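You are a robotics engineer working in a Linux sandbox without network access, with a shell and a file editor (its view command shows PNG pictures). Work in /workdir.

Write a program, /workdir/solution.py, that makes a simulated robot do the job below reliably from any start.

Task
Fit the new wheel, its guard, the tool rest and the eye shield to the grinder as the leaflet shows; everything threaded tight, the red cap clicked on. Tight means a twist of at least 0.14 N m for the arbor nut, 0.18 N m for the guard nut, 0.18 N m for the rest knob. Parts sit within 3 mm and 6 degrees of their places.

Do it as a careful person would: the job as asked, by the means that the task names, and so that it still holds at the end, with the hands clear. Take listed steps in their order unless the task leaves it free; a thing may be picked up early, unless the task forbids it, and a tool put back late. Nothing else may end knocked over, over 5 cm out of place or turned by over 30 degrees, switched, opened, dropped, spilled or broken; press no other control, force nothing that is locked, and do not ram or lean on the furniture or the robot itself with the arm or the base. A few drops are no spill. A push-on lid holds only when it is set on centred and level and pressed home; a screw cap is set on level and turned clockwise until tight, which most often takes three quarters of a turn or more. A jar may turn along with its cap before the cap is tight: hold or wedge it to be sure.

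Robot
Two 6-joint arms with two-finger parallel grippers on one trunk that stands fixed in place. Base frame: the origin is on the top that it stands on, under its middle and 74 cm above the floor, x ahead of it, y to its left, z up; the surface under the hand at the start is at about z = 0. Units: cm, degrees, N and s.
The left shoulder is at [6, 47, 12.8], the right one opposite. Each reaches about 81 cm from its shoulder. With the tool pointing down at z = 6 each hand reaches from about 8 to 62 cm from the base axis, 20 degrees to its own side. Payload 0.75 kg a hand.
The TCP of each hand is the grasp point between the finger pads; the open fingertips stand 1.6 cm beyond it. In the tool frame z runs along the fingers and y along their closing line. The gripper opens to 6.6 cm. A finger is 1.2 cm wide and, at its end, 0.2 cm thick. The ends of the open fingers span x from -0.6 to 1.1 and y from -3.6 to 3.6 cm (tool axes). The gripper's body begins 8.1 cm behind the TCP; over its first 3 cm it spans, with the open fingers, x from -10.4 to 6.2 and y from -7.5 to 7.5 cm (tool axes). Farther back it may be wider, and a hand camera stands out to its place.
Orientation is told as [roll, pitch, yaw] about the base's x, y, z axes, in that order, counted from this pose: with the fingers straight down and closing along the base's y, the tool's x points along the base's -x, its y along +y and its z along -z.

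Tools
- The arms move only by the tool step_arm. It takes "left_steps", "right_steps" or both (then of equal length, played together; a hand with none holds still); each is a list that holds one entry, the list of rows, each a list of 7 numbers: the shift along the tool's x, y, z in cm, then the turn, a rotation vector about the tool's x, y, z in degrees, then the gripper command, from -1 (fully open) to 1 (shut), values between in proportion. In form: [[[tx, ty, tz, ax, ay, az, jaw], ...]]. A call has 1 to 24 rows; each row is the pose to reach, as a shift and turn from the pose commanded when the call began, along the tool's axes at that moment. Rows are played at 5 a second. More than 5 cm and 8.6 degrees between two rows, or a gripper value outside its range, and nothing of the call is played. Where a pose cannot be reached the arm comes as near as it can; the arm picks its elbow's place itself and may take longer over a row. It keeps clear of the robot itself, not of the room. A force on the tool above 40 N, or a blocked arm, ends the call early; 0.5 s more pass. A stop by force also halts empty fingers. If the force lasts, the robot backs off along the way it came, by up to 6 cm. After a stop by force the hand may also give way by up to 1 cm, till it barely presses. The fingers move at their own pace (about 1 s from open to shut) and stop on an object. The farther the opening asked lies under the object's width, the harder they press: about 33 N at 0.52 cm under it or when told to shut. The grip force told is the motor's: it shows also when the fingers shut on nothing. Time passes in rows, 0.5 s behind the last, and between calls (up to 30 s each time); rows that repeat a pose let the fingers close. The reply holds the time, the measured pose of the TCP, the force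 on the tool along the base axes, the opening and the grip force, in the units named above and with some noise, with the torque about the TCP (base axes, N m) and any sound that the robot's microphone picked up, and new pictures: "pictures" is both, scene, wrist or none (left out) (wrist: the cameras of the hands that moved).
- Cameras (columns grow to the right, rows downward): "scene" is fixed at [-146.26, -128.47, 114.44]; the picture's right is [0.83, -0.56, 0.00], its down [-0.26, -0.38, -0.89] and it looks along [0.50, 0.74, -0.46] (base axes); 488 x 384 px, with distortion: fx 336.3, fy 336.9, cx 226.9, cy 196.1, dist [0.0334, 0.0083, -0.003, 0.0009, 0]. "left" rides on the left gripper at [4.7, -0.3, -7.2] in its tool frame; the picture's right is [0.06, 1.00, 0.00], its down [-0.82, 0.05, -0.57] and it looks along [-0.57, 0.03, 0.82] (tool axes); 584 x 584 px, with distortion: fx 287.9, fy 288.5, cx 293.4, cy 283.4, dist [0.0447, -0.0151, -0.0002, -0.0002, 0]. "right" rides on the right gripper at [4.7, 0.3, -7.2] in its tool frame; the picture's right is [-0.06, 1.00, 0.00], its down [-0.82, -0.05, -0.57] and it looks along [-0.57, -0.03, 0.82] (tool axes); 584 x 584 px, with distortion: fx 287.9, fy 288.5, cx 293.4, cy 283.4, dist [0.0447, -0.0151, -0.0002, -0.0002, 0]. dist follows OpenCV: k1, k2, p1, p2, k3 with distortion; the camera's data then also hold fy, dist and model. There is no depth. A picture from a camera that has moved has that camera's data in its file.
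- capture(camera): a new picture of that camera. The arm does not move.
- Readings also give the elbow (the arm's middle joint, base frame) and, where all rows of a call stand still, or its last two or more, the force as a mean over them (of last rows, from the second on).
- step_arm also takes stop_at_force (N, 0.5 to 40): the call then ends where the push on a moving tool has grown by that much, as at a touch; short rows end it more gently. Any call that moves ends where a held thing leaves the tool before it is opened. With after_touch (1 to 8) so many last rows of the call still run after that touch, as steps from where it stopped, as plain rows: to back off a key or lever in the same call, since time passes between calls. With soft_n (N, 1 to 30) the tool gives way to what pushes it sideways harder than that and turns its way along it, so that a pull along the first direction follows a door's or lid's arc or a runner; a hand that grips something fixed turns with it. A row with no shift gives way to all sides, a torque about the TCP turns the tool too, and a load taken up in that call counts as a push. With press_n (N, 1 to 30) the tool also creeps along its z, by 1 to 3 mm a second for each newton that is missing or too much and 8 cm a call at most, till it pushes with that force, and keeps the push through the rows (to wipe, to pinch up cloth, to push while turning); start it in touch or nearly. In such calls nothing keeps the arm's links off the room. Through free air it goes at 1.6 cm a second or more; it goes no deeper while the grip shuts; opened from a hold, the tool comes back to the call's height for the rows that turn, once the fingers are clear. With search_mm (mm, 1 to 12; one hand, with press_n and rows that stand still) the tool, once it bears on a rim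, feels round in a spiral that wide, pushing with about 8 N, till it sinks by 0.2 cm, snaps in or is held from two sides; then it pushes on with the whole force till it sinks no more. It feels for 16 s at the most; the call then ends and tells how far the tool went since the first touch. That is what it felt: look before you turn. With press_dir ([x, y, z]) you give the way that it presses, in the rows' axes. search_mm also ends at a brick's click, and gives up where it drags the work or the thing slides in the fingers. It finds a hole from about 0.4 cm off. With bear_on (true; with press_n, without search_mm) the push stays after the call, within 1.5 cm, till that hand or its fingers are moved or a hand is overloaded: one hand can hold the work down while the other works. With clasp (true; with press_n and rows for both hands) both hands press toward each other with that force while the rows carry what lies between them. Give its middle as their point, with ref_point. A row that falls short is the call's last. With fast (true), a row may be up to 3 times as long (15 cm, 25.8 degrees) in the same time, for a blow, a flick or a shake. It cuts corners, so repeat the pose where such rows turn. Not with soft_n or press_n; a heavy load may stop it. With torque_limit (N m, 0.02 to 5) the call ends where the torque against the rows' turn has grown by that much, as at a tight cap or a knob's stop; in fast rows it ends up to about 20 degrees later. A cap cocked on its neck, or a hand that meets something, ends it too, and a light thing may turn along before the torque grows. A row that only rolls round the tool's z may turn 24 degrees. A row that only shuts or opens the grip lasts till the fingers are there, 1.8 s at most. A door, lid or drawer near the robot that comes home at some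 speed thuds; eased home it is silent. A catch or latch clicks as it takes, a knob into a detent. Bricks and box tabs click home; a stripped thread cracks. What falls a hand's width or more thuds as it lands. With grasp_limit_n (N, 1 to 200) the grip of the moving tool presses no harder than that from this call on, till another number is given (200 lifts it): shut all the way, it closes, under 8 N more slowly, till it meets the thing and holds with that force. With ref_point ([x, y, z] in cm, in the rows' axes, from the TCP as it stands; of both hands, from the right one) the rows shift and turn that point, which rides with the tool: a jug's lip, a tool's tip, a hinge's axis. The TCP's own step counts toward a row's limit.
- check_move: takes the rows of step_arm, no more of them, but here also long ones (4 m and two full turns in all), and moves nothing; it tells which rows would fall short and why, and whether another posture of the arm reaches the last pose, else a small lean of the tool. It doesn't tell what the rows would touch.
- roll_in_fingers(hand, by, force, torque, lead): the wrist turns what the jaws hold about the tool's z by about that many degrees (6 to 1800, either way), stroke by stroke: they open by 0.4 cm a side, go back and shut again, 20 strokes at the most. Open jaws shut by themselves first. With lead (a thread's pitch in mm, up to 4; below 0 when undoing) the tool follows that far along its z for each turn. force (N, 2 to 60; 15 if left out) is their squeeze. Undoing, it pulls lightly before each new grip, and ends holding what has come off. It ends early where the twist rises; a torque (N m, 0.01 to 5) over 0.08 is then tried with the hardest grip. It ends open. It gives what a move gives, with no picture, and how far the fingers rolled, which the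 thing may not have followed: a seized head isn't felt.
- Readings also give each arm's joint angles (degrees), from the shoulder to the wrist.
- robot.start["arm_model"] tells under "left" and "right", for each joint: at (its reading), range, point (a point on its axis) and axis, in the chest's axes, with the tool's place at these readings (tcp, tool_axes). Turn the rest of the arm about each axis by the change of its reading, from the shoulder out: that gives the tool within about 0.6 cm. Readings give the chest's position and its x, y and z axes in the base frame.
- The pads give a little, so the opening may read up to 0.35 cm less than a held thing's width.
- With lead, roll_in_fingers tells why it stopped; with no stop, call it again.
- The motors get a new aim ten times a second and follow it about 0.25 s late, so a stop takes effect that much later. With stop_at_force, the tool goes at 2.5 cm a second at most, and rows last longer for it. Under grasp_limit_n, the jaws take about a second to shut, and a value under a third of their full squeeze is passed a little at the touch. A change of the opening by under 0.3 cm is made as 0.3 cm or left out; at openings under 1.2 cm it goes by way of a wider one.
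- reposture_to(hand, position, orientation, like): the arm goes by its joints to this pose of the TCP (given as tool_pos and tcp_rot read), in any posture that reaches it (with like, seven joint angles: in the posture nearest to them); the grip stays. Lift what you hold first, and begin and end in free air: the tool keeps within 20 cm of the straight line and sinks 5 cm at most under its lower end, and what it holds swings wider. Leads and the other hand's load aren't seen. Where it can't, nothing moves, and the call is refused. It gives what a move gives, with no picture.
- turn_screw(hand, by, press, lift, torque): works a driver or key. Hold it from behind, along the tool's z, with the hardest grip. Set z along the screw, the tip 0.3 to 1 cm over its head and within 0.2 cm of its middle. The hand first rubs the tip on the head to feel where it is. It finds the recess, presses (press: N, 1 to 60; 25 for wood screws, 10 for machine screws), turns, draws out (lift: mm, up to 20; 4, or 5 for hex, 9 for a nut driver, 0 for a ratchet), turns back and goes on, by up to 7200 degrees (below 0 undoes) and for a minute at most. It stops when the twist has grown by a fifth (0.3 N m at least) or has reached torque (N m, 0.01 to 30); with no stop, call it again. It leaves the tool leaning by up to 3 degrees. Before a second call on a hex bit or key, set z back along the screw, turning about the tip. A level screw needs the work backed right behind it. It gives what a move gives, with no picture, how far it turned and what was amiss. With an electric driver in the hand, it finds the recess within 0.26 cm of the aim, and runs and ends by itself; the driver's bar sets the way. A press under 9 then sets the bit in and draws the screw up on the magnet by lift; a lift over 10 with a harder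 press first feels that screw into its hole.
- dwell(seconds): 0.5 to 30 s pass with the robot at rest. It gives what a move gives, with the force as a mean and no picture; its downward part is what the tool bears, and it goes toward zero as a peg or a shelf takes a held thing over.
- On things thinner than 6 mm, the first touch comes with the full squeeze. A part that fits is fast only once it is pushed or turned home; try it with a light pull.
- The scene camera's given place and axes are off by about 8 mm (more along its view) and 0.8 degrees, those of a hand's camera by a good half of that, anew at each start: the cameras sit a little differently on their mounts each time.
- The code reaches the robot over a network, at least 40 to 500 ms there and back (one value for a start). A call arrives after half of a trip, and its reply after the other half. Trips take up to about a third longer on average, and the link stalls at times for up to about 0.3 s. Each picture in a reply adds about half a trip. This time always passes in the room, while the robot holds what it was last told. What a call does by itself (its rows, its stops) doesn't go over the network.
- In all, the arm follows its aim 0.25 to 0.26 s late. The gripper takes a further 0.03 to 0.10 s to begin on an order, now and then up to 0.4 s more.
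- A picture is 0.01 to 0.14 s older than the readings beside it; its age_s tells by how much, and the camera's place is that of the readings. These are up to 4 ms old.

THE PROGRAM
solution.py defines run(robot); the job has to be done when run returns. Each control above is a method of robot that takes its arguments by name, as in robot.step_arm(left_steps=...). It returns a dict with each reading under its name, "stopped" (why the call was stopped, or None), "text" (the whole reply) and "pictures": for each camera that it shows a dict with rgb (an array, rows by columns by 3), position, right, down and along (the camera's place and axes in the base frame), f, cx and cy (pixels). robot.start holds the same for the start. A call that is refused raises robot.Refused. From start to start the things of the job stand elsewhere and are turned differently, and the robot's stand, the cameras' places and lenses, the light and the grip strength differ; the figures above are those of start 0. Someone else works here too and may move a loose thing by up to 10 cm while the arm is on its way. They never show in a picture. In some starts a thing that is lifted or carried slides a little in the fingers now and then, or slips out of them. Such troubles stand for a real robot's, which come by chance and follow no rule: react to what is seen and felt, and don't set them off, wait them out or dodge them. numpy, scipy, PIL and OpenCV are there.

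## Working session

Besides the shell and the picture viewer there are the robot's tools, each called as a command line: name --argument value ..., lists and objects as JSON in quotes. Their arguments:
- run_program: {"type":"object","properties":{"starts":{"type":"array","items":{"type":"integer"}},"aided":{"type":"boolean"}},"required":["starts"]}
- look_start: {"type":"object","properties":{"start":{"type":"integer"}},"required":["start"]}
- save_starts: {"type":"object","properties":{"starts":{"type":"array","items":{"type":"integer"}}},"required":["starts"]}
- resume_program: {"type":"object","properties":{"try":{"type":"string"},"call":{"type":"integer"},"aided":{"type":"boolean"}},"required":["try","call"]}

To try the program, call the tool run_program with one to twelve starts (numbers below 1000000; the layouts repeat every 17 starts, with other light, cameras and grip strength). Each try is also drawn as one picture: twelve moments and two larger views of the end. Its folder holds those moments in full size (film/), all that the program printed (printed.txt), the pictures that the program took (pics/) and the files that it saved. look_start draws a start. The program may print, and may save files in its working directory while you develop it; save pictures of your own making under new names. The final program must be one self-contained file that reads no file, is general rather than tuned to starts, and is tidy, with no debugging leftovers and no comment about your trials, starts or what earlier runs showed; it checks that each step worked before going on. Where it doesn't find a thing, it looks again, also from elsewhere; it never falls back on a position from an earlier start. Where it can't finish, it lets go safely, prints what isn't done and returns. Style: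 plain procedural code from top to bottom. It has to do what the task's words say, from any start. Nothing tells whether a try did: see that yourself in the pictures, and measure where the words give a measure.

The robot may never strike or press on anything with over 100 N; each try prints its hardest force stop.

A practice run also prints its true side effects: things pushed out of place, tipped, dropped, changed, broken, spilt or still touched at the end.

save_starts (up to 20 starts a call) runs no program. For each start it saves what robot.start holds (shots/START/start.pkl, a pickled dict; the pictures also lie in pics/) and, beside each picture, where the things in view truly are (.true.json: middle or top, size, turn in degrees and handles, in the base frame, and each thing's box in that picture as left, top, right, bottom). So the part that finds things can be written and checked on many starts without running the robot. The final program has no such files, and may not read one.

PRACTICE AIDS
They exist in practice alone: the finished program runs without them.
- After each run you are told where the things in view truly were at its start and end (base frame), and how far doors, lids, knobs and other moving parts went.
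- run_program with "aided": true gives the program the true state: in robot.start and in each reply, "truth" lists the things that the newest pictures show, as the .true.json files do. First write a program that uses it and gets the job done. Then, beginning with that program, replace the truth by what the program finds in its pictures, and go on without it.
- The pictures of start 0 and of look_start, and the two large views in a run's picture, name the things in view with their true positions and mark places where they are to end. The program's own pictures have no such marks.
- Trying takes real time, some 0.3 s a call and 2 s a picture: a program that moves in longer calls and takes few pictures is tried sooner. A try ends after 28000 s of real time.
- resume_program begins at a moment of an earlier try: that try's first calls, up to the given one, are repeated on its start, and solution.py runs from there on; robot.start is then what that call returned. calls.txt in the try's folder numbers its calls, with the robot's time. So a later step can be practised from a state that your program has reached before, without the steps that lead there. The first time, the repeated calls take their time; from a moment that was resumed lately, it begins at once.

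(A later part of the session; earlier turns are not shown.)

```bash
cd /workdir; python dev/audit.py 034 2>&1 | cut -c1-260 | head -150
```

```text
## 034_start1100 layout 12 ['END 20 [] 3533']
   2 collar x3 close0.03 search0.72 search0.71 staged cost12.95 !body@81 refused@81 !force@82 down-
   8 sleeve  down-
   16 knob x2 staged cost8.07
   17 spark guard x2 staged
## 034_start2007 layout 1 ["missing ['tool rest'] 579", 'END 20 [] 3516']
   5 wheel x2 staged
   6 flange  down-
   13 guard nut x2 close0.12 search0.76 search0.83
   15 tool rest  search0.52 search0.75
## 034_start2010 layout 4 ['END 20 [] 3448']
   1 guard back x2 close0.09 search0.81 down-
   5 wheel x2 staged
   11 hood  down-
   16 knob x2 staged cost8.83
   17 spark guard x2 staged
## 034_start2017 layout 11 ['END 20 [] 3754']
   0 bearing x2 close0.14 search0.88 search0.81
   2 collar  raised
   5 wheel x2 staged close0.38
   17 spark guard x3 staged LOST@655 search0.79 search0.68
## 034_start2021 layout 15 ["missing ['hood'] 561", 'END 20 [] 3574']
   5 wheel  cost7.85
   11 hood  search0.79
   15 tool rest  down-
   17 spark guard x2 staged
## 034_start2022 layout 16 ['END 20 [] 3953']
   0 bearing x2 close0.07 search0.83 search0.83
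   2 collar  raised
   5 wheel x2 staged
   9 sleeve  down- down-
   11 hood  close0.37
   17 spark guard x2 staged
## 034_start2024 layout 1 ['END 20 [] 3432']
   1 guard back  down-
   5 wheel x2 staged close0.36
## 034_start2055 layout 15 ['END 20 [] 3408']
   2 collar  raised
   5 wheel  cost7.87
   6 flange  down-
   8 sleeve  down-
   11 hood x2 close0.14 search0.77
   12 guard nut  !force@330
   17 spark guard x2 staged
## 034_start2059 layout 2 ['END 20 [] 3319']
   2 collar  raised
   5 wheel  close0.34
   7 arbor nut  down- down-
   8 sleeve  down-
   9 sleeve  down-
   17 spark guard x2 staged cost7.23
## 034_start2063 layout 6 ['END 20 [] 3482']
   2 collar  raised
   10 sleeve  !body@259
   11 hood  close0.39
   17 spark guard x2 staged
## 034_start2065 layout 8 ['END 20 [] 3569']
   2 collar x2 close0.06 search0.81 search0.69 raised
   3 flange  LOST@104 down-
   4 bush  down- down-
   5 wheel x2 staged cost8.01 close0.34
   10 sleeve  down-
   12 guard nut  down-
   17 spark guard x2 staged
   19 cap x2 staged cost7.41
## 034_start2075 layout 1 ['END 20 [] 3481']
   0 bearing x2 LOST@24 search0.82 search0.79
   1 guard back  down-
   5 wheel x2 staged
   7 arbor nut x2 close0.13 search0.91 search0.9
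```

```bash
cd /workdir; grep -n '!' runs/034_start1100/out.txt | cut -c1-220 | head -60; echo; grep -n 'STEP\|slip\|search\|lost' runs/034_start2017/out.txt | cut -c1-220
```

```text
58:81   ! step_arm {'left hand out of reach, approached as far as the arm can': "row 4 (row 4: the arm would meet the robot's body; short by 0.5 cm and 0.0 degrees)"}
61:82   ! step_arm stopped in row 3 (left hand): the force on the tool passed its limit at 54 N (the readings are from after the stop); the commanded pose is now the measured one
206:230   ! step_arm stopped in row 6 (left hand): the torque grew by the amount asked; the commanded pose is now the measured one
211:233   ! step_arm stopped in row 4 (left hand): the torque grew by the amount asked; the commanded pose is now the measured one
214:236   ! step_arm stopped in row 4 (left hand): the torque grew by the amount asked; the commanded pose is now the measured one
362:383   ! step_arm stopped in row 4 (left hand): the torque grew by the amount asked; the commanded pose is now the measured one
367:386   ! step_arm stopped in row 4 (left hand): the torque grew by the amount asked; the commanded pose is now the measured one
370:389   ! step_arm stopped in row 7 (left hand): the torque grew by the amount asked; the commanded pose is now the measured one
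425:458   ! step_arm stopped in row 5 (right hand): the torque grew by the amount asked; the commanded pose is now the measured one
430:461   ! step_arm stopped in row 4 (right hand): the torque grew by the amount asked; the commanded pose is now the measured one
434:463   ! step_arm stopped in row 5 (right hand): the torque grew by the amount asked; the commanded pose is now the measured one
473:511   ! step_arm stopped in row 7 (right hand): the torque grew by the amount asked; the commanded pose is now the measured one
478:514   ! step_arm stopped in row 7 (right hand): the torque grew by the amount asked; the commanded pose is now the measured one
481:517   ! step_arm stopped in row 4 (right hand): the torque grew by the amount asked; the commanded pose is now the measured one
552:605   ! step_arm stopped in row 10 (right hand): the torque grew by the amount asked; the commanded pose is now the measured one
557:608   ! step_arm stopped in row 4 (right hand): the torque grew by the amount asked; the commanded pose is now the measured one
560:611   ! step_arm stopped in row 6 (right hand): the torque grew by the amount asked; the commanded pose is now the measured one
639:692   ! step_arm {'heard': 'snap'}

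5:25 search bearing [  9.78 -14.59  -0.  ] 3 [(0.88, '[ 16.54 -16.04   0.  ] l0.0 y0'), (0.67, '[-10.01 -29.71   1.94] l118.2 y-82'), (0.26, '[-10.11 -26.56   1.75] l109.1 y-84')] true 
6:28 search bearing [ 16.54 -16.04   0.56] 3 [(0.81, '[ 16.5  -16.08   0.  ] l0.0 y-0'), (0.4, '[ 16.78 -15.55   1.64] l88.5 y144'), (0.4, '[ 16.82 -15.51   1.6 ] l88.0 y145')] true 
28:48 STEP 0 bearing 708
51:70 STEP 1 guard back 784
72:91 STEP 2 collar 852
96:114 STEP 3 flange 911
117:134 STEP 4 bush 972
149:170 STEP 5 wheel 1096
173:194 STEP 6 flange 1168
215:242 STEP 7 arbor nut 1410
237:262 STEP 8 sleeve 1475
258:282 STEP 9 sleeve 1545
280:303 STEP 10 sleeve 1617
303:324 STEP 11 hood 1719
354:379 STEP 12 guard nut 2086
407:441 STEP 13 guard nut 2452
498:547 STEP 14 guard nut 3065
520:568 STEP 15 tool rest 3123
575:633 STEP 16 knob 3425
591:660 search spark guard [16.41  0.36  4.13] 3 [(0.79, '[17.26 -0.47 -0.  ] l0.0 y-12'), (0.39, '[16.54 -1.19 -0.  ] l0.0 y8'), (0.36, '[17.24 -0.18  1.68] l127.8 y-113')] true 
592:666 search spark guard [17.95 -1.52  0.97] 3 [(0.68, '[17.24 -0.47  0.  ] l0.0 y-11'), (0.67, '[17.2  -0.57  0.  ] l0.0 y-11'), (0.29, '[17.58 -0.56  0.  ] l0.0 y-80')] true 
622:692 STEP 17 spark guard 3627
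649:716 STEP 18 eye shield 3700
670:736 STEP 19 cap 3749
```

```bash
cd /workdir; sed -n 44,80p runs/034_start1100/out.txt | cut -c1-260; cat /tmp/c.py; python /tmp/c.py 034_start1100 76 86 | cut -c1-260
```

```text
59   sink 12.5 [-0.    0.02 -0.01] rot [0.  0.3 0.1] F [ 1.3 -0.4  7.2] T [ 0.19  0.43 -0.09] w 4.59 g 28.6
59 down True
61    fits [0.69, 0.69, 0.69]
61 seen 0.69 [ 0.03  0.05 -0.03] rot [-0.  -0.1 -0. ] true 
61 STEP 1 guard back 697
61 ===== collar 0.75 left -20.0 [17.9  35.36  0.  ] l0.0 y-84  698 98
64   close 0.03 0.0 [17.36 34.38  0.  ] l0.0 y-84 true 
68 search collar [17.36 34.38  0.  ] 3 [(0.72, '[13.89 39.6  -0.  ] l0.0 y-0'), (0.43, '[14.65 39.66  1.14] l90.2 y87'), (0.41, '[13.6  39.83  1.04] l85.7 y-104')] true 
73 search collar [13.89 39.6   0.5 ] 3 [(0.71, '[13.92 39.53  0.  ] l0.0 y0'), (0.35, '[13.33 39.13  1.07] l83.8 y-57'), (0.33, '[13.78 39.29  1.25] l95.6 y-24')] true 
73 ===== collar 12.95 left -40.0 [13.92 39.53  0.  ] l0.0 y-48 True 767 113
76   close 0.78 0.54 [13.93 39.56  0.  ] l0.0 y-48 true 
77   close 0.75 0.55 [13.92 39.55  0.  ] l0.0 y-48 true 
79   near [ 0.01 -0.03 -0.06] F [ 1.  -0.8  3.4] T [ 0.15  0.11 -0.05] w 4.28 g 0.2
80   shut [-0.08  0.02 -0.09] F [ 3.7 -2.8  7.5] T [0.04 0.07 0.  ] w 2.35 g 33.7
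81   ! step_arm {'left hand out of reach, approached as far as the arm can': "row 4 (row 4: the arm would meet the robot's body; short by 0.5 cm and 0.0 degrees)"}
81 picked F [-1.1  0.5 -3.6] T [-0.11 -0.19 -0.03] w 2.35 g 32.8 [-0.01  0.   -0.12] rot [ 0.1 -0.3 -0.2]
81 refused
82   ! step_arm stopped in row 3 (left hand): the force on the tool passed its limit at 54 N (the readings are from after the stop); the commanded pose is now the measured one
86   put [ 0.01 -0.01 -0.1 ] F [ 2.2 -0.4  5.4] T [ 0.    0.13 -0.08] w 2.35 g 33.1
87 ===== collar 0.25 left 20.0 [40.01 22.    0.  ] l0.0 y24  806 115
89   close 0.62 0.51 [39.9  21.95 -0.  ] l0.0 y24 true 
90   close 0.53 0.57 [39.89 21.95 -0.  ] l0.0 y24 true 
92   near [-0.03  0.01 -0.07] F [ 1.  -1.9  3.4] T [0.09 0.15 0.08] w 4.28 g 0.0
93   shut [ 0.03  0.14 -0.11] F [-1.3 -0.9  6.6] T [0.18 0.07 0.05] w 2.35 g 32.9
94 picked F [-0.5  0.1 -5.5] T [-0.07 -0.1  -0.07] w 2.35 g 32.8 [ 0.04  0.   -0.13] rot [-0.   0.1 -0. ]
98    fits [0.65, 0.65, 0.65, 0.65]
98 measured 0.65 [ 0.03 -0.04 -0.02  0.74  0.47 -0.  ] [34.47  3.03 18.66] l1.6 y-72 true 
98 aim [0.01 0.01 5.66] rot [1.4 0.7 0. ] F [ 5.8 -9.3  3.6] T [0.16 0.07 0.  ] w 2.35 g 33.6
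98   floor 0.4499999999999993
99   sink 17.4 [0.02 0.11 5.02] rot [-0.5 -0.6  0. ] F [ 4.7 -7.5  1.4] T [-0.1  -0.14  0.  ] w 2.35 g 33.1
100    fits [0.67, 0.67, 0.67, 0.67]
100 measured 0.67 [-0.    0.01 -0.    0.32  0.37  0.  ] [34.51  3.12 18.03] l0.3 y-72 true 
100 down False
102    fits [0.7, 0.7, 0.7, 0.7]
102 measured 0.7 [-0.01  0.01  0.    0.26  0.24  0.  ] [34.43  3.14 19.52] l0.2 y-72 true 
102 aim [-0.03  0.13  6.52] rot [ 0.2 -0.1 -0.1] F [-4.3  6.2 -4.5] T [-0.12 -0.13  0.01] w 2.35 g 32.9
102   floor 0.4499999999999993
exec(open('/workdir/dev/load.py').read())
run,a,b=sys.argv[1],int(sys.argv[2]),int(sys.argv[3])
C=pickle.load(open(f'/workdir/runs/{run}/calls.pkl','rb'))
for i in range(a-1,b):
    n,k,hs,cmd,r=C[i]
    for h in hs or ([k['hand']] if 'hand' in k else []):
        print(i+1,n[:6],h[0],'t',r.get('time'),'q',np.array(r[h+'_joint angles']).round(0),'p',np.array(r[h+'_tool_pos']),'cmd',cmd[h][0],'F',np.array(r[h+'_wrist_force']),'T',np.array(r[h+'_ft_torque']),'w',r[h+'_gripper_width'],(r.get('stopped') or '')[:50])
76 step_a l t 257.6 q [ 44.   3.   0. 132.  -0.  84.   3.] p [17.99 35.6   5.87] cmd [18.21 35.43  6.  ] F [-2.   2.7  0. ] T [-0.06  0.    0.  ] w 6.6 
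77 step_a l t 259.5 q [ 43.   3.   0. 139.  -0.  76.   3.] p [16.18 37.48  2.91] cmd [16.1  37.61  2.84] F [ 1.8 -1.8  2.8] T [0.09 0.15 0.02] w 4.28 
78 step_a l t 261.0 q [ 44.   4.   0. 141.  -0.  72.   3.] p [15.49 38.09  1.8 ] cmd [15.29 38.16  1.7 ] F [1.5 0.  2.6] T [ 0.14  0.1  -0.04] w 4.28 
79 step_a l t 262.4 q [ 44.   5.   0. 142.  -0.  71.   3.] p [15.16 38.37  1.19] cmd [14.96 38.48  1.16] F [ 1.  -0.8  3.4] T [ 0.15  0.11 -0.05] w 4.28 
80 step_a l t 263.6 q [ 44.   5.   0. 142.  -0.  71.   3.] p [15.06 38.42  1.16] cmd [14.96 38.48  1.16] F [ 3.7 -2.8  7.5] T [0.04 0.07 0.  ] w 2.35 
81 step_a l t 265.1 q [ 44.   2.   0. 142.  -0.  74.   3.] p [15.04 38.49  2.68] cmd [15.37 38.1   7.38] F [-1.1  0.5 -3.6] T [-0.11 -0.19 -0.03] w 2.35 
82 step_a l t 266.2 q [ 43.   8.   0. 140.   1.  72.   3.] p [15.81 37.51  0.99] cmd [42.23 22.07  5.84] F [ 4.3 -2.8  6.8] T [0.19 0.21 0.01] w 2.35 stopped in row 3 (left hand): the force on the too
83 repost l t 267.2 q [ 43.   8.   0. 140.   1.  72.   3.] p [15.81 37.52  0.99] cmd [16.   37.33  1.08] F [-2.4  2.2  2.2] T [-0.09 -0.09  0.  ] w 2.35 
84 step_a l t 270.8 q [22. 37.  0. 79. 30. 90. 46.] p [41.61 22.37  4.27] cmd [41.66 22.42  4.46] F [ 2.3 -1.   3.3] T [-0.03  0.17 -0.05] w 2.35 
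85 step_a l t 272.4 q [22. 40.  0. 80. 29. 88. 44.] p [41.62 22.39  2.07] cmd [41.55 22.25  2.29] F [ 2.  -0.5  1.1] T [-0.03  0.18 -0.07] w 2.35 
86 step_a l t 274.0 q [22. 40.  0. 80. 29. 87. 44.] p [41.61 22.32  1.26] cmd [41.54 22.16  1.4 ] F [ 2.2 -0.4  5.4] T [ 0.    0.13 -0.08] w 2.35 
```

```bash
cd /workdir; cat src/s9_handle.py
```

```text
# ----------------------------------------------------------------------------- picking up and putting down

def close_up(robot, hand, reply, part, pose, reach):
    """Fits the part in the hand's picture. Returns its pose and how well edges and colour agree."""
    view, others = look(robot, hand, reply), things(part)
    pose, agreement = fit_standing([view], part['kind'], pose, others, reach)
    share = tone_share([view], part['kind'], pose, others)
    say('  close', round(agreement, 2), round(share, 2), pp(pose), truth(part['kind'], pose[0]))  # DBG
    shots('pick', [view], None, (SHAPES[part['kind']], pose))  # DBG
    return pose, agreement * min(1., .5 + share / .3)


def grip(robot, hand, part, grasp, pose):
    """Brings the open fingers the last way round the part, eases them off what they bear on and shuts them. Returns whether they hold it."""
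    arm, tool = arms[hand], compose(pose, grasp['pose'])
    glide(robot, hand, [backed(tool, .7)], .4)
    for _ in range(3):
        if glide(robot, hand, [tool], .2, True)['stopped']:
            return False
        miss = tool_pose(hand)[0] - tool[0]
        say('  near', miss, forces(hand))  # DBG
        bears = arm['force'][2] > 9.
        if norm(miss[:2]) < .25 and miss[2] < (.25 if bears else .12):
            break
    if bears:
        play(robot, {hand: [resting_command(hand)]})
        arm['slack'] = np.zeros(6)
        say('  eased', tool_pose(hand)[0] - tool[0], forces(hand))  # DBG
    play(robot, with_jaws(hand, 0.))
    say('  shut', tool_pose(hand)[0] - tool[0], forces(hand))  # DBG
    hold = compose(invert(tool_pose(hand)), pose)
    if abs(arm['opening'] + .15 - grasp['width']) < .55:
        arm.update(part=part, grasp=grasp, hold=shifted(hold, (0., (invert(grasp['pose'])[0] - hold[0])[1], 0.)))
    return arm['part'] is not None


def take_hold(robot, move):
    """Looks at the part twice on the way to it and grips it. Returns whether it is held."""
    hand, part, grasp, arm = move['hand'], move['part'], move['grasp'], arms[move['hand']]
    arm.update(asked=OPEN, trim=np.zeros(6), unsure=True)
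    reply = travel(robot, hand, backed(compose(move['stand'], grasp['pose']), BACK_OFF), still=2, pictures='wrist')
    if not reply:
        failed_picks.append((hand, compose(move['stand'], grasp['pose'])))
        return False
    start = tool_pose(hand)
    pose, score = close_up(robot, hand, reply, part, move['stand'], 1.2)
    there = score > (.2 if part.get('checked') else .36)
    if there:
        arm['asked'] = move['opening']
        reply = glide(robot, hand, [backed(compose(pose, grasp['pose']), 2.2)], .9, still=1, pictures='wrist')
        pose, second = close_up(robot, hand, reply, part, pose, .4)
        there = second > (.4 if part.get('checked') else .65) * score
    forget(part)
    if there and grip(robot, hand, part, grasp, pose):
        return True
    scene['lost'].append((part['kind'], pose))
    failed_picks.extend([(hand, compose(pose, grasp['pose']))] * there)
    play(robot, with_jaws(hand, move['opening'], commands_for(hand, line_of(hand, [start], 1.))))
    return False


def pick_up(robot, move):
    """Grips the part and lifts it; off the grinder with care, as it may be wedged there. Returns whether it is held."""
    hand, kind = move['hand'], move['part']['kind']
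    if take_hold(robot, move):
        path = lift_path(hand, kind, move['grasp'], tool_pose(hand), things()) or [shifted(tool_pose(hand), 3. * UP)]
        reply = glide(robot, hand, path, .7, **({'stop_at_force': 25.} if is_up_high(move['stand']) else {}))
        if reply['stopped'] and arms[hand]['part']:
            failed_picks.append((hand, compose(move['stand'], move['grasp']['pose'])))
            scene['lost'].append((kind, held_pose(hand)))
            let_go(robot, hand)
    return arms[hand]['part'] is not None


def tool_for(hand, pose):
    return compose(pose, invert(arms[hand]['hold']))


def height_of(hand):
    return held_pose(hand)[0][2]


def let_go(robot, hand, gap=EASE, **options):
    """Opens the fingers a little and draws the hand back."""
    arm, lifted = arms[hand], shifted(tool_pose(hand), .7 * UP)
    arm['part'] = None
    away = commands_for(hand, line_of(hand, [lifted, backed(lifted, BACK_OFF - 1.)], .7), True)
    return play(robot, with_jaws(hand, min(OPEN, arm['grasp']['width'] + 2 * gap), away), **options)


def put_down(robot, hand, pose, grasp_at):
    """Sets the held part down on the table, with the tool at a pose in the part's frame, if the hand gets there.

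    A part that was not upright, or is not set down so, has to be looked for afterwards.
    """
    arm, part, tool = arms[hand], arms[hand]['part'], compose(pose, grasp_at)
    balls = np.vstack([part_balls(part['kind'], arm['hold']), hand_balls(arm['opening'])])
    tool = shifted(tool, -(tool[0] + balls[:, :3] @ tool[1].T)[:, 2].min() * UP)
    if not travel(robot, hand, shifted(tool, 3. * UP)) or not arm['part']:
        return
    glide(robot, hand, [shifted(tool, .8 * UP)], .5)
    for _ in range(3):
        if arm['part'] and tool_pose(hand)[0][2] > tool[0][2] + .05 and arm['force'][2] < 9.:
            glide(robot, hand, [shifted(tool, -.15 * UP)], .2, True)
    say('  put', tool_pose(hand)[0] - tool[0], forces(hand))  # DBG
    if not arm['part']:
        return
    place = np.r_[held_pose(hand)[0][:2], 0.]
    if has_fallen(part) or lean_of(compose(tool, arm['hold'])) > LEVEL:
        scene['lost'].append((part['kind'], held_pose(hand)))
    else:
        scene['loose'].append({'kind': part['kind'], 'pose': (place, pose[1])})
    let_go(robot, hand, .6 if has_fallen(part) else EASE)


def set_down_here(robot, hand):
    """Lowers the held part onto whatever is under it and lets go."""
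    arm, tool = arms[hand], tool_pose(hand)
    balls = np.vstack([part_balls(arm['part']['kind'], arm['hold']), hand_balls(arm['opening'])])
    tools = [shifted(tool, -drop * UP) for drop in np.arange(0., max(.1, (tool[0] + balls[:, :3] @ tool[1].T)[:, 2].min()), .1)]
    rooms = clearance(balls, tools, things())
    glide(robot, hand, [tools[np.argmin(np.r_[rooms[1:] > min(.1, rooms[0] - .05), False])]], .4, True)
    if arm['part']:
        scene['lost'].append((arm['part']['kind'], held_pose(hand)))
        let_go(robot, hand)


def set_aside(robot, hand):
    """Puts the held part on some free place of the table, level if the hand can do that."""
    arm, kind = arms[hand], arms[hand]['part']['kind']
    park(robot, other(hand))
    for limit, grasp in ((3., dict(arm['grasp'], pose=invert(arm['hold']))), (3., arm['grasp']), (9., arm['grasp'])):
        for spot in free_spots(kind, things()):
            for yaw in np.arange(0., 360., 30.) if 0 < LOOKS[kind][1] < 4 else (0.,):
                cost, stand, _ = picks(hand, kind, stands_of(kind, upright(*spot, yaw)), [grasp], things())[0]
                if cost < limit:
                    put_down(robot, hand, stand, grasp['pose'])
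                if not arm['part']:
                    return
    set_down_here(robot, hand)


# ----------------------------------------------------------------------------- watching the work

SEEN = .36


def watch_pose(hand, target, worker_poses, part_thing):
    """Where the free hand sees best what the other one does at the target."""
    worker = other(hand)
    bodies = [arm_things(worker, inverse(worker, pose)) for pose in worker_poses]
    shape, (origin, axes) = part_thing
    rim = origin + shape['edges'][::len(shape['edges']) // 40, :3] @ axes.T
    points = np.vstack([rim[~hidden_by([part_thing], rim + (0, 0, .03), rim.mean(0) + 30 * UP)][:30], np.linspace(target - .6 * UP, target + UP, 12)])
    first_sight = (target - compose(worker_poses[0], camera_mount(worker, calibration[worker]))[0])[:2]
    options = [(cost / 3 + (distance / 18) ** 2 + 1.5 * math.cos(math.radians(azimuth - heading(first_sight))) ** 2 + abs(tilt - 30) / 30, pose, eye)
               for cost, azimuth, tilt, distance, pose, eye in viewpoints(hand, target, (18., 30., 42.), (15., 18., 22., 27., 34.))]
    best = math.inf, None
    for cost, pose, eye in sorted(options, key=lambda option: option[0]):
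        if cost < best[0]:
            hidden = behind_fingers({'tool': pose, 'pose': (eye, None), 'opening': OPEN}, points)
            cost += 3 * (hidden | hidden_by(bodies[0][:1] + assembly(), points + .04 * UP, eye)).mean()
            if cost < best[0] and clearance(hand_balls(OPEN, 3), [pose], things() + sum(bodies, []))[0] > 1.7:
                best = cost, pose
    return best[1]


def anchor(view, others):
    """Sets the view's pose right against the grinder and what is fitted to it."""
    top = shifted(scene['grinder'], 15. * UP)
    pose = search(sights_of([view], assembly(), others, 6.), top, step_grid((.3, .1), (.3, .1), (.3, .1)))
    view['pose'] = compose(compose(top, invert(pose)), view['pose'])
    pose, agreement, _ = refine(sights_of([view], assembly(), others), top, [.15, .15, .15, .25, .25, .25], (2.5, 1.5))
    view['pose'] = compose(compose(top, invert(pose)), view['pose'])
    view['tool'] = compose(view['pose'], invert(camera_mount(view['hand'], calibration[view['hand']])))
    return agreement


def work_views(robot, hand, reply, kind, pose):
    """The working hand's view and, if it watches, the other's; both set right against the grinder."""
    views = [look(robot, hand, reply)] + ([look(robot, other(hand))] if arms[other(hand)]['watching'] else [])
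    for view in views:
        anchor(view, [(SHAPES[kind], pose)] + arm_things(other(view['hand']))[:1])
    return views


def fit_at_grinder(views, kind, pose, guesses):
    """Fits a part at the grinder; each guess tells by which steps it may be off, the likeliest first.

    Returns its pose and how well its edges agree.
    """
    shape, bodies, found = SHAPES[kind], [arm_things(other(view['hand']))[:1] for view in views], []

    def sights(at):
        return [(view, *visible_edges(view, [(shape, at)], assembly() + body, 1.5, int(140 + 30 * shape['high'][0]))) for view, body in zip(views, bodies)]

    for rank, ways in enumerate(guesses):
        for start in starting_turns(kind, pose):
            spread = np.vstack([ways, np.r_[0, 0, 0, 9. * UP]]) if kind == 'knob' else ways
            fit = home_in(sights(start), start, spread)
            for reaches in ((3., 2.), (2., 1.5)):
                fit, agreement, _ = refine(sights(fit), fit, spread, reaches, start)
            if kind == 'knob':
                fit = fit[0], fit[1] @ rot_z(yaw_of(pose) - yaw_of(fit))
            found.append((agreement - .02 * rank, agreement, fit))
    say('   fits', [round(entry[1], 2) for entry in found])  # DBG
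    return max(found, key=lambda entry: entry[0])[:0:-1]


def slide_ways(hand, size):
    """The steps by which the held part is likely to be off: a little every way, more where it can slide between the fingers."""
    (origin, _), (position, axes), turns = held_pose(hand), tool_pose(hand), LOOKS[arms[hand]['part']['kind']][1] > 0
    pivot = np.r_[np.radians(np.cross(axes[:, 1], origin - position - axes @ FINGERTIP)), axes[:, 1]]
    slides = [np.r_[.2 * axes[:, 0], 0, 0, 0], np.r_[.15 * axes[:, 2], 0, 0, 0], 3. * pivot, np.r_[0, 0, 0, 2. * turns * UP]]
    return np.vstack([size * np.array(slides), np.diag([.1, .1, .1, .4, .4, 0.])[:5]])


def trim_arm(hand, view):
    """Takes up the arm's remaining error as a view that was set right against the grinder tells it."""
    arms[hand]['trim'][:3] += np.linalg.solve(jacobian(hand, joints(hand))[:3, :3], view['tool'][0] - tool_pose(hand)[0])


def measure_held(robot, hand, reply=None):
    """Corrects the part's hold by what the hands see. Returns how well its edges agree, and by how much the hold was off."""
    kind = arms[hand]['part']['kind']
    views = work_views(robot, hand, reply, kind, held_pose(hand))
    trim_arm(hand, views[0])
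    pose, agreement = fit_at_grinder(views, kind, held_pose(hand), [slide_ways(hand, size) for size in (.15, 1., 2., 4.)])
    change = pose_error(pose, held_pose(hand))
    arms[hand]['hold'] = compose(invert(tool_pose(hand)), pose)
    say('measured', round(agreement, 2), change, pp(pose), truth(kind, pose[0]))  # DBG
    shots('aim', views, hand)  # DBG
    return agreement, norm(change[:3]) + norm(change[3:]) / 12


def inspect(robot, hand, kind, pose, reply=None):
    """Looks for a part near a pose at the grinder. Returns its pose and how well its edges agree."""
    views, turns = work_views(robot, hand, reply, kind, pose), LOOKS[kind][1] > 0
    guesses = [size * np.diag([.03, .03, .15, .7, .7, 1. * turns]) for size in (1., 3., 7.)]
    pose, agreement = fit_at_grinder(views, kind, pose, [np.diag([.025, .025, .2, .2, .2, 0.])] if kind in THREADS else guesses)
    shots('seen', views, None, (SHAPES[kind], pose))  # DBG
    return pose, agreement


# ----------------------------------------------------------------------------- setting a part on its pin

def bring(robot, hand, step, seat):
    """Carries the held part over its pin and sets the other hand to watch. Returns whether it is there."""
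    kind, entry, watcher = step[0], step[3][0], other(hand)
    hover = at_height(seat, max(entry + 2.7, 19.8))
    if not travel(robot, hand, tool_for(hand, hover)) or not arms[hand]['part']:
        return False
    poses = [tool_for(hand, at_height(seat, height)) for height in (entry + .5, hover[0][2], seat[0][2])]
    watch = watch_pose(watcher, at_height(seat, entry)[0], poses + [backed(poses[-1], BACK_OFF)], (SHAPES[kind], at_height(seat, entry + .5)))
    arms[watcher]['watching'] = watch is not None and travel(robot, watcher, watch) is not None
    return arms[hand]['part'] is not None


def badly_held(hand, step, seat):
    """Whether the part has slid so far in the fingers that it had better be gripped anew."""
    off = compose(arms[hand]['grasp']['pose'], arms[hand]['hold'])
    tools = [tool_for(hand, at_height(seat, height)) for height in (step[3][0] + 1.5, seat[0][2])]
    return lean_of(off) > 16. or norm(off[0]) > 1.3 or max(strain(hand, tool, 25.) for tool in tools) == math.inf


def aim(robot, hand, step, seat):
    """Holds the part over its pin till both cameras agree with where it is thought to be. Returns whether they do."""
    for _ in range(4):
        reply = glide(robot, hand, [tool_for(hand, at_height(seat, step[3][0] + 1.4))], .4, still=1, pictures='wrist')
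        if not arms[hand]['part']:
            return False
        agreement, change = measure_held(robot, hand, reply)
        say('aim', pp(held_pose(hand), seat), forces(hand))  # DBG
        if badly_held(hand, step, seat):
            return False
        if change < .45 and agreement > SEEN:
            return True
    return False


def sink(robot, hand, seat, height, speed, radius, **options):
    """Lowers the held part to a height while the wrist stirs it a little, so that its holes find their pins."""
    start = height_of(hand)
    count, path = int(np.clip((start - height) / speed + 1, 3, 22)), []
    for row in range(1, count + 1):
        q = inverse(hand, tool_for(hand, at_height(seat, start + (height - start) * row / count)))
        if q is not None:
            size, weight = radius * min(1., row / 5, count - row), np.array([50., 50., 7., 1.5, 1.5, 5.])
            stir = size * np.array([math.cos(.9 * row), math.sin(.9 * row), 0., 0., 0., 4. * math.sin(1.45 * row)])
            system = np.vstack([jacobian(hand, q) * weight[:, None], np.diag([8., 60., 20., 1., 1., 1.])])
            path.append(q + np.linalg.lstsq(system, np.r_[stir * weight, np.zeros(6)], rcond=None)[0])
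    reply = play(robot, {hand: commands_for(hand, path or [joints(hand)], True)}, **options)
    say('  sink', round(height, 2), pp(held_pose(hand), seat), forces(hand))  # DBG
    return reply


def lowest_release(hand, seat):
    """How far down the fingers can follow the part and still open; in the boss round the collar they would wedge."""
    heights = seat[0][2] + np.arange(.45 * (arms[hand]['part']['kind'] == 'collar'), 1.25, .1)
    room = clearance(hand_balls(arms[hand]['grasp']['width'] + 2 * EASE), [tool_for(hand, at_height(seat, height)) for height in heights], things())
    return heights[np.argmax(room > min(-.06, room.max() - .05))]


def highest_hole(kind, pose):
    return max((pose[0] + pose[1] @ (*hole, 0.))[2] for hole in HOLES.get(kind, [(0., 0.)]))


def pass_gate(robot, hand, step, seat, gate, floor, radius):
    """Stirs the part through a narrow place on its pin; further down, where the pin guides it, also with a harder push."""
    arm, kind, first = arms[hand], step[0], gate == step[3][0]
    if height_of(hand) > gate + .7:
        sink(robot, hand, seat, gate + .45, .3, 0.)
    for depth, through in ((.27 + 3 * radius, max(gate - .22, min(floor + .15, gate - .1))), (1.15, gate - .1))[:1 if first else 2]:
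        reply = arm['part'] and sink(robot, hand, seat, max(gate, floor + .45) - depth, .05, radius, still=1, pictures='wrist')
        if arm['part'] and (first or LOOKS[kind][1] or height_of(hand) > gate - .4):
            measure_held(robot, hand, reply)
        if arm['part'] and highest_hole(kind, held_pose(hand)) < through:
            return True
    return False


def lower(robot, hand, step, seat, radius):
    """Takes the part down its pin, checking at each narrow place that it has passed. Returns whether it has."""
    arm, floor = arms[hand], lowest_release(hand, seat)
    say('  floor', floor - seat[0][2])  # DBG
    if not all(pass_gate(robot, hand, step, seat, gate, floor, radius) for gate in step[3]):
        return False
    for _ in range(5):
        height = height_of(hand)
        if arm['part'] and height > floor + .08 and arm['force'][2] < 11.:
            sink(robot, hand, seat, max(height - 2.2, floor + .3) if height > floor + .7 else floor - .1, .22, .04)
    if arm['part'] and step[0] == 'collar' and height_of(hand) < floor - .2:
        glide(robot, hand, [tool_for(hand, at_height(seat, floor))], .2, True)
        say('  raised', pp(held_pose(hand), seat))  # DBG
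    return arm['part'] is not None


def arc(hand, centre, tool, angle, drop):
    """Joint angles, one a row, that turn the tool about an upright pin and lower it meanwhile."""
    shares = np.linspace(0., 1., math.ceil(abs(angle) / 7.4 + .01) + 1)[1:]
    path = [inverse(hand, about(centre, tool, share * angle, share * drop)) for share in shares]
    return [q for q in path if q is not None] or [joints(hand)]
```

```bash
cd /workdir; cat src/s6b_move.py; sed -n 1,174p src/s1_kin.py | sed -n 60,174p
```

```text
# ----------------------------------------------------------------------------- moving the arms

MOST_DROOP = np.array([.2, .8, .8, .5, .6, .3])


def trailing(hand, q):
    """How the soft joints trail their command: by so much under the arm's weight, and by up to so much either way through friction."""
    elbow, wrist, tool = arm_points(hand, q)
    upper, fore, outer = np.diff([SHOULDER[hand], elbow, wrist, tool[0]], axis=0) @ rot_z(q[0])[:, 0]
    return (np.array([0., .65 - .03 * upper - .051 * fore - .018 * outer, -.33, 0., -.007 * outer, 0.]),
            np.array([.13, .38 + .0157 * (upper + fore + outer), .47, .1, .2, .11]))


def resting_command(hand):
    return forward(hand, arms[hand]['q'] + trailing(hand, arms[hand]['q'])[0])


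def note(reply):
    scene['heard'] += re.findall('snap|click', str(reply.get('heard')))
    for hand in HANDS:
        if hand + '_joint angles' in reply:
            arms[hand].update(q=read_joints(reply, hand), opening=float(reply[hand + '_gripper_width']), angles=list(reply[hand + '_joint angles']),
                              force=np.array(reply[hand + '_wrist_force']), torque=np.array(reply[hand + '_ft_torque']))
    return reply


def joints(hand):
    return arms[hand]['q'] + calibration[hand][:6] + arms[hand]['trim']


def tool_pose(hand):
    return forward(hand, joints(hand))


def held_pose(hand):
    return compose(tool_pose(hand), arms[hand]['hold'])


def play(robot, commands, still=0, **options):
    """Sends each hand's commanded poses as rows, in as many calls as that takes."""
    length = max(len(poses) for poses in commands.values()) + still
    for first in range(0, length, 24):
        steps = {}
        for hand, poses in commands.items():
            poses, (origin, axes) = (poses + poses[-1:] * length)[:length][first:first + 24], arms[hand]['command']
            jaw = min(1., max(-1., 1 - 2 * arms[hand]['asked'] / OPEN))
            steps[hand + '_steps'] = [[[*map(float, (pose[0] - origin) @ axes), *map(float, vec_of(axes.T @ pose[1])), jaw] for pose in poses]]
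            arms[hand]['command'] = poses[-1]
        last = first + 24 >= length
        reply = note(robot.step_arm(**steps, **{key: value for key, value in options.items() if last or key != 'pictures'}))
        if 'out of reach' in reply['text']:
            for hand in commands:
                arms[hand]['unsure'] = True
        if reply['stopped']:
            for hand in commands:
                arms[hand].update(command=resting_command(hand), unsure=True, slack=np.zeros(6))
            break
    for hand, arm in arms.items():
        if arm['part'] and (arm['opening'] < arm['grasp']['width'] - .7 or hand in commands and 'left the tool' in (reply['stopped'] or '')):
            lose_part(hand)
    return reply


def lose_part(hand):
    say('LOST', hand, pp(held_pose(hand)))  # DBG
    kind, arms[hand]['part'] = arms[hand]['part']['kind'], None
    for block in [part for part in scene['loose'] if part['kind'] == 'block' and kind == 'wheel']:
        forget(block)
        scene['knocked'].setdefault('block', block['pose'])
        scene['lost'].append(('block', block['pose']))
    scene['lost'].append((kind, held_pose(hand)))


def commands_for(hand, path, touching=False):
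    """Commanded poses that take the soft joints along a path of true joint angles.

    Where the last move ended short in free air, that is put down to weight and made up for; not so after
    a move that may have touched something, or the tool would press ever harder on it.
    """
    arm, q = arms[hand], arms[hand]['q']
    sag, friction = trailing(hand, q)
    lag = inverse(hand, arm['command']) - q - sag
    if not arm['touching']:
        beyond = lag - arm['droop'] - np.where(np.abs(arm['slack']) > .9 * friction, arm['slack'], np.clip(lag - arm['droop'], -friction, friction))
        arm['droop'] = np.clip(arm['droop'] + .45 * beyond, -MOST_DROOP, MOST_DROOP)
    slack, commands = np.clip(lag - arm['droop'], -friction, friction), [arm['command']]
    for goal in np.array(path) - calibration[hand][:6] - arm['trim']:
        sag, friction = trailing(hand, goal)
        slack, q = np.clip(slack + 2.5 * (goal - q), -friction, friction), goal
        pose = forward(hand, q + sag + slack + arm['droop'])
        step = pose_error(pose, commands[-1])
        count = math.ceil(max(norm(step[:3]) / 4.7, norm(step[3:]) / 8.4, 1e-6))
        commands += [moved(pose, -step * (count - 1 - i) / count) for i in range(count)]
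    arm.update(slack=slack, touching=touching)
    return commands[1:]


def paced(hand, corners):
    """Joint angles, one a row, through the corners of a route; slow at its two ends."""
    dense = np.vstack([corners[0]] + [np.linspace(a, b, math.ceil(np.abs(b - a).max() / 2) + 2)[1:] for a, b in zip(corners, corners[1:])])
    steps = np.array([pose_error(forward(hand, b), forward(hand, a)) for a, b in zip(dense, dense[1:])])
    run = np.r_[0, np.cumsum(np.maximum(np.linalg.norm(steps[:, :3], axis=1) / 3.8, np.linalg.norm(steps[:, 3:], axis=1) / 7.8) + 1e-6)]
    count = math.ceil(run[-1] + 2.2)
    pace = np.minimum(1., np.minimum(np.arange(count) + 1.2, count - np.arange(count) - .5) / 2.5)
    return [np.array([np.interp(at, run, column) for column in dense.T]) for at in np.cumsum(pace) / pace.sum() * run[-1]]


def settle_command(robot, hand):
    """Makes the command known exactly again; only in free air."""
    pose = resting_command(hand)
    angles = Rotation.from_matrix(pose[1] @ TOOL_DOWN.T).as_euler('xyz', degrees=True)
    try:
        note(robot.reposture_to(hand=hand, position=pose[0].tolist(), orientation=angles.tolist(), like=arms[hand]['angles']))
        arms[hand].update(command=pose, unsure=False, slack=np.zeros(6), droop=np.zeros(6))
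    except robot.Refused:
        say('refused')  # DBG
        arms[hand]['command'] = arms[hand]['command'] or pose


def travel(robot, hand, pose, **options):
    """Takes the tool to a pose by a clear route. Returns the reply, or None where it did not get there."""
    if arms[hand]['unsure']:
        settle_command(robot, hand)
    goal, arms[hand]['watching'] = inverse(hand, pose), False
    corners = None if goal is None else route(hand, joints(hand), goal, things() + arm_things(other(hand)))
    say('no route', hand, pp(tool_pose(hand)), pp(pose)) if not corners else 0  # DBG
    reply = corners and play(robot, {hand: commands_for(hand, paced(hand, corners))}, **options)
    return reply if reply and not reply['stopped'] and norm(tool_pose(hand)[0] - pose[0]) < 3. else None


def line_of(hand, poses, speed):
    """Joint angles, one a row, that take the tool through poses in straight lines at so many cm a row."""
    path, start = [], tool_pose(hand)
    for pose in poses:
        step = pose_error(pose, start)
        count = math.ceil(max(norm(step[:3]) / speed, norm(step[3:]) / 6., 1e-6))
        path += [inverse(hand, moved(start, step * (i + 1) / count)) for i in range(count)]
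        start = pose
    return [q for q in path if q is not None] or [joints(hand)]


def glide(robot, hand, poses, speed, touching=False, **options):
    return play(robot, {hand: commands_for(hand, line_of(hand, poses, speed), touching)}, **options)


def with_jaws(hand, opening, commands=()):
    """Commands that begin with a row in which only the fingers move."""
    arms[hand]['asked'] = opening
    return {hand: [arms[hand]['command'], *commands]}


def look(robot, hand, reply=None):
    """The hand's view, from the reply where that holds one, else from a new picture."""
    pictures = reply['pictures'] if reply and hand in (reply.get('pictures') or {}) else robot.capture(camera=hand)['pictures']
    return make_view(hand, arms[hand]['q'], arms[hand]['opening'], pictures[hand])



def heading(vector):
    return math.degrees(math.atan2(vector[1], vector[0]))


def norm(vector):
    return float(np.linalg.norm(vector))


def compose(a, b):
    return a[0] + a[1] @ b[0], a[1] @ b[1]


def invert(a):
    return -a[1].T @ a[0], a[1].T


def shifted(pose, by):
    return pose[0] + np.asarray(by, float), pose[1]


def at_height(pose, height):
    return np.r_[pose[0][:2], height], pose[1]


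def upright(x, y, z=0., yaw=0.):
    return np.array([x, y, z], float), rot_z(yaw)


def yaw_of(pose):
    return heading(pose[1][:, 0])


def lean_of(pose):
    return math.degrees(math.acos(max(-1., min(1., pose[1][2, 2]))))


def tool_axes(azimuth, tilt):
    """Fingers closing level, leaning from straight down by tilt toward the azimuth."""
    return rot_z(azimuth) @ rot_y(-tilt) @ TOOL_DOWN


def arm_points(hand, q):
    """Elbow, wrist and tool pose for the six joint angles."""
    waist = rot_z(q[0])
    elbow = SHOULDER[hand] + waist @ rot_y(q[1]) @ (ELBOW_OFFSET, 0., UPPER_ARM)
    forearm = waist @ rot_y(q[1] + q[2] - 90.)
    wrist = elbow + FOREARM * forearm[:, 0]
    axes = forearm @ rot_x(q[3]) @ rot_y(q[4]) @ rot_x(q[5]) @ WRIST_TO_TOOL
    return elbow, wrist, (wrist + HAND_LENGTH * axes[:, 2], axes)


def forward(hand, q):
    return arm_points(hand, q)[2]


def inverse(hand, pose):
    """Joint angles for a tool pose, elbow up and wrist unflipped; None if it is too far."""
    wrist = pose[0] - HAND_LENGTH * pose[1][:, 2] - SHOULDER[hand]
    upper = math.hypot(ELBOW_OFFSET, UPPER_ARM)
    cosine = (wrist @ wrist - upper ** 2 - FOREARM ** 2) / (2 * upper * FOREARM)
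    if abs(cosine) > 1:
        return None
    bend, offset = math.acos(cosine), math.atan2(ELBOW_OFFSET, UPPER_ARM)
    q1 = heading(wrist)
    q2 = math.degrees(math.atan2(math.hypot(wrist[0], wrist[1]), wrist[2]) - offset
                      - math.atan2(FOREARM * math.sin(bend), upper + FOREARM * cosine))
    q3 = math.degrees(bend + offset)
    w = (rot_z(q1) @ rot_y(q2 + q3 - 90.)).T @ pose[1] @ WRIST_TO_TOOL.T
    return np.array([q1, q2, q3, math.degrees(math.atan2(w[1, 0], -w[2, 0])),
                     math.degrees(math.acos(max(-1., min(1., w[0, 0])))), math.degrees(math.atan2(w[0, 1], w[0, 2]))])


def jacobian(hand, q):
    """Tool shift (cm) and turn (degrees), in base axes, for a degree of each joint."""
    elbow, wrist, (tcp, axes) = arm_points(hand, q)
    across = rot_z(q[0])[:, 1]
    forearm = rot_z(q[0]) @ rot_y(q[1] + q[2] - 90.) @ rot_x(q[3])
    turn = np.array([UP, across, across, forearm[:, 0], forearm[:, 1], axes[:, 2]])
    lever = tcp - np.array([SHOULDER[hand], SHOULDER[hand], elbow, wrist, wrist, wrist])
    return np.vstack([np.radians(np.cross(turn, lever)).T, turn.T])


def pose_error(goal, pose):
    return np.r_[goal[0] - pose[0], vec_of(goal[1] @ pose[1].T)]


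def read_joints(reply, hand):
    """The motors' angles, sharpened with the finer reading of the tool's position."""
    q = np.array(reply[hand + '_joint angles'], float)[[0, 1, 3, 4, 5, 6]]
    if hand == 'left':
        q = q * (-1, 1, 1, -1, 1, -1)
    roll, pitch, yaw = reply[hand + '_tcp_rot']
    told = np.array(reply[hand + '_tool_pos'], float), rot_z(yaw) @ rot_y(pitch) @ rot_x(roll) @ TOOL_DOWN
    weight = 1 / np.array([.012, .012, .012, .06, .06, .06])
    system = np.vstack([jacobian(hand, q) * weight[:, None], np.eye(6) / .035])
    return q + np.linalg.lstsq(system, np.r_[pose_error(told, forward(hand, q)) * weight, np.zeros(6)], rcond=None)[0]


def camera_mount(hand, errors):
    """Pose of a hand's camera in its tool frame."""
    side = 1. if hand == 'right' else -1.
    axes = rot_z(3.43 * side) @ rot_y(-35.11) @ rot_z(90.)
    return np.array([4.73, .29 * side, -7.17]) + errors[6:9], axes @ rot_vec(errors[9:12])


def true_tool(hand, q, errors=None):
    return forward(hand, q + (calibration[hand] if errors is None else errors)[:6])


def true_camera(hand, q, errors=None):
    errors = calibration[hand] if errors is None else errors
    return compose(true_tool(hand, q, errors), camera_mount(hand, errors))
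```

```bash
cd /workdir; grep -n "out of reach\|refused" runs/0[123]*/out.txt | cut -c1-250 | tail -50
```

```text
runs/015_start0/out.txt:6:21   ! step_arm {'left hand out of reach, approached as far as the arm can': "row 3 (row 3: the arm would meet the robot's body; short by 0.5 cm and 0.0 degrees)"}
runs/016_start0/out.txt:30:40   ! step_arm {'right hand out of reach, approached as far as the arm can': 'row 4 (row 4: joint 6 at its end (1 is at the shoulder); short by 0.3 cm and 1.0 degrees)'}
runs/018_start6/out.txt:258:269   ! step_arm {'right hand out of reach, approached as far as the arm can': "row 2 (row 2: the arm would meet the robot's body; short by 0.5 cm and 0.0 degrees)"}
runs/018_start6/out.txt:260:270   ! step_arm {'right hand out of reach, approached as far as the arm can': "row 12 (row 12: the arm would meet the robot's body; short by 0.4 cm and 0.0 degrees)"}
runs/018_start6/out.txt:261:271   ! step_arm {'right hand out of reach, approached as far as the arm can': "row 15 (row 15: the arm would meet the robot's body; short by 0.5 cm and 0.0 degrees)"}
runs/018_start6/out.txt:268:283   ! step_arm {'right hand out of reach, approached as far as the arm can': "row 2 (row 2: the arm would meet the robot's body; short by 0.4 cm and 0.0 degrees)"}
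runs/018_start6/out.txt:270:284   ! step_arm {'right hand out of reach, approached as far as the arm can': "row 10 (row 10: the arm would meet the robot's body; short by 0.7 cm and 0.0 degrees)"}
runs/018_start6/out.txt:271:285   ! step_arm {'right hand out of reach, approached as far as the arm can': "row 17 (row 17: the arm would meet the robot's body; short by 0.4 cm and 0.0 degrees)"}
runs/018_start6/out.txt:279:299   ! step_arm {'right hand out of reach, approached as far as the arm can': "row 4 (row 4: the arm would meet the robot's body; short by 0.7 cm and 0.0 degrees)"}
runs/018_start6/out.txt:280:300   ! step_arm {'right hand out of reach, approached as far as the arm can': "row 4 (row 4: the arm would meet the robot's body; short by 0.4 cm and 0.0 degrees)"}
runs/018_start9/out.txt:262:271   ! step_arm {'right hand out of reach, approached as far as the arm can': "row 4 (row 4: the arm would meet the robot's body; short by 0.6 cm and 0.0 degrees)"}
runs/018_start9/out.txt:264:273   ! step_arm {'right hand out of reach, approached as far as the arm can': "row 7 (row 7: the arm would meet the robot's body; short by 0.5 cm and 0.0 degrees)"}
runs/019_start1/out.txt:79:202   ! step_arm {'right hand out of reach, approached as far as the arm can': "row 1 (row 1: the arm would meet the robot's body; short by 0.5 cm and 0.0 degrees)"}
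runs/019_start11/out.txt:73:173   ! step_arm {'right hand out of reach, approached as far as the arm can': "row 6 (row 6: the arm would meet the robot's body; short by 0.4 cm and 4.0 degrees)"}
runs/019_start6/out.txt:111:264   ! step_arm {'left hand out of reach, approached as far as the arm can': "row 5 (row 5: the arm would meet the robot's body; short by 0.2 cm and 4.0 degrees)"}
runs/019_start6/out.txt:113:265   ! step_arm {'left hand out of reach, approached as far as the arm can': "row 1 (row 1: the arm would meet the robot's body; short by 1.1 cm and 6.0 degrees)"}
runs/019_start6/out.txt:115:267   ! step_arm {'left hand out of reach, approached as far as the arm can': "row 4 (row 4: the arm would meet the robot's body; short by 0.5 cm and 4.0 degrees)"}
runs/019_start6/out.txt:117:269   ! step_arm {'left hand out of reach, approached as far as the arm can': "row 2 (row 2: the arm would meet the robot's body; short by 0.3 cm and 2.0 degrees)"}
runs/019_start6/out.txt:119:271   ! step_arm {'left hand out of reach, approached as far as the arm can': "row 5 (row 5: the arm would meet the robot's body; short by 1.3 cm and 9.0 degrees)"}
runs/019_start6/out.txt:121:274   ! step_arm {'left hand out of reach, approached as far as the arm can': "row 4 (row 4: the arm would meet the robot's body; short by 0.9 cm and 7.0 degrees)"}
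runs/019_start7/out.txt:179:426   ! step_arm {'right hand out of reach, approached as far as the arm can': "row 8 (row 8: the arm would meet the robot's body; short by 1.2 cm and 5.0 degrees)"}
runs/019_start7/out.txt:181:427   ! step_arm {'right hand out of reach, approached as far as the arm can': "row 8 (row 8: the arm would meet the robot's body; short by 0.8 cm and 5.0 degrees)"}
runs/019_start7/out.txt:185:432   ! step_arm {'right hand out of reach, approached as far as the arm can': "row 2 (row 2: the arm would meet the robot's body; short by 0.3 cm and 3.0 degrees)"}
runs/019_start7/out.txt:186:433   ! step_arm {'right hand out of reach, approached as far as the arm can': "row 2 (row 2: the arm would meet the robot's body; short by 0.2 cm and 4.0 degrees)"}
runs/019_start7/out.txt:194:451   ! step_arm {'right hand out of reach, approached as far as the arm can': "row 5 (row 5: the arm would meet the robot's body; short by 0.5 cm and 0.0 degrees)"}
runs/019_start7/out.txt:196:452   ! step_arm {'right hand out of reach, approached as far as the arm can': "row 2 (row 2: the arm would meet the robot's body; short by 0.3 cm and 0.0 degrees)"}
runs/019_start7/out.txt:197:453   ! step_arm {'right hand out of reach, approached as far as the arm can': "row 11 (row 11: the arm would meet the robot's body; short by 0.3 cm and 0.0 degrees)"}
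runs/019_start7/out.txt:204:470   ! step_arm {'right hand out of reach, approached as far as the arm can': "row 8 (row 8: the arm would meet the robot's body; short by 0.9 cm and 4.0 degrees)"}
runs/019_start7/out.txt:206:471   ! step_arm {'right hand out of reach, approached as far as the arm can': "row 8 (row 8: the arm would meet the robot's body; short by 1.1 cm and 5.0 degrees)"}
runs/019_start7/out.txt:211:476   ! step_arm {'right hand out of reach, approached as far as the arm can': "row 22 (row 22: the arm would meet the robot's body; short by 0.3 cm and 3.0 degrees)"}
runs/019_start7/out.txt:212:477   ! step_arm {'right hand out of reach, approached as far as the arm can': "row 2 (row 2: the arm would meet the robot's body; short by 0.4 cm and 3.0 degrees)"}
runs/019_start7/out.txt:218:495   ! step_arm {'right hand out of reach, approached as far as the arm can': "row 5 (row 5: the arm would meet the robot's body; short by 0.5 cm and 0.0 degrees)"}
runs/019_start7/out.txt:220:496   ! step_arm {'right hand out of reach, approached as far as the arm can': "row 2 (row 2: the arm would meet the robot's body; short by 0.3 cm and 1.0 degrees)"}
runs/019_start7/out.txt:221:497   ! step_arm {'right hand out of reach, approached as far as the arm can': "row 13 (row 13: the arm would meet the robot's body; short by 0.5 cm and 1.0 degrees)"}
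runs/019_start7/out.txt:228:514   ! step_arm {'right hand out of reach, approached as far as the arm can': "row 8 (row 8: the arm would meet the robot's body; short by 1.1 cm and 5.0 degrees)"}
runs/019_start7/out.txt:230:515   ! step_arm {'right hand out of reach, approached as far as the arm can': "row 7 (row 7: the arm would meet the robot's body; short by 0.4 cm and 2.0 degrees)"}
runs/021_start108/out.txt:277:305   ! step_arm {'right hand out of reach, approached as far as the arm can': "row 4 (row 4: the arm would meet the robot's body; short by 0.6 cm and 0.0 degrees)"}
runs/021_start108/out.txt:278:306   ! step_arm {'right hand out of reach, approached as far as the arm can': "row 4 (row 4: the arm would meet the robot's body; short by 0.3 cm and 0.0 degrees)"}
runs/021_start111/out.txt:60:118   ! step_arm {'left hand out of reach, approached as far as the arm can': "row 1 (row 1: the arm would meet the robot's body; short by 1.3 cm and 1.0 degrees)"}
runs/021_start111/out.txt:61:120   ! step_arm {'left hand out of reach, approached as far as the arm can': "row 1 (row 1: the arm would meet the robot's body; short by 0.4 cm and 0.0 degrees)"}
runs/022_start108/out.txt:255:287   ! step_arm {'right hand out of reach, approached as far as the arm can': "row 4 (row 4: the arm would meet the robot's body; short by 0.6 cm and 0.0 degrees)"}
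runs/022_start108/out.txt:256:288   ! step_arm {'right hand out of reach, approached as far as the arm can': "row 5 (row 5: the arm would meet the robot's body; short by 0.5 cm and 0.0 degrees)"}
runs/023_start1009/out.txt:242:261   ! step_arm {'right hand out of reach, approached as far as the arm can': "row 4 (row 4: the arm would meet the robot's body; short by 0.5 cm and 0.0 degrees)"}
runs/023_start1009/out.txt:243:262   ! step_arm {'right hand out of reach, approached as far as the arm can': "row 3 (row 3: the arm would meet the robot's body; short by 0.3 cm and 0.0 degrees)"}
runs/025_start1026/out.txt:245:275   ! step_arm {'right hand out of reach, approached as far as the arm can': "row 2 (row 2: the arm would meet the robot's body; short by 0.4 cm and 0.0 degrees)"}
runs/034_start1100/out.txt:58:81   ! step_arm {'left hand out of reach, approached as far as the arm can': "row 4 (row 4: the arm would meet the robot's body; short by 0.5 cm and 0.0 degrees)"}
runs/034_start1100/out.txt:60:81 refused
runs/034_start2063/out.txt:246:259   ! step_arm {'right hand out of reach, approached as far as the arm can': "row 2 (row 2: the arm would meet the robot's body; short by 0.3 cm and 0.0 degrees)"}
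```

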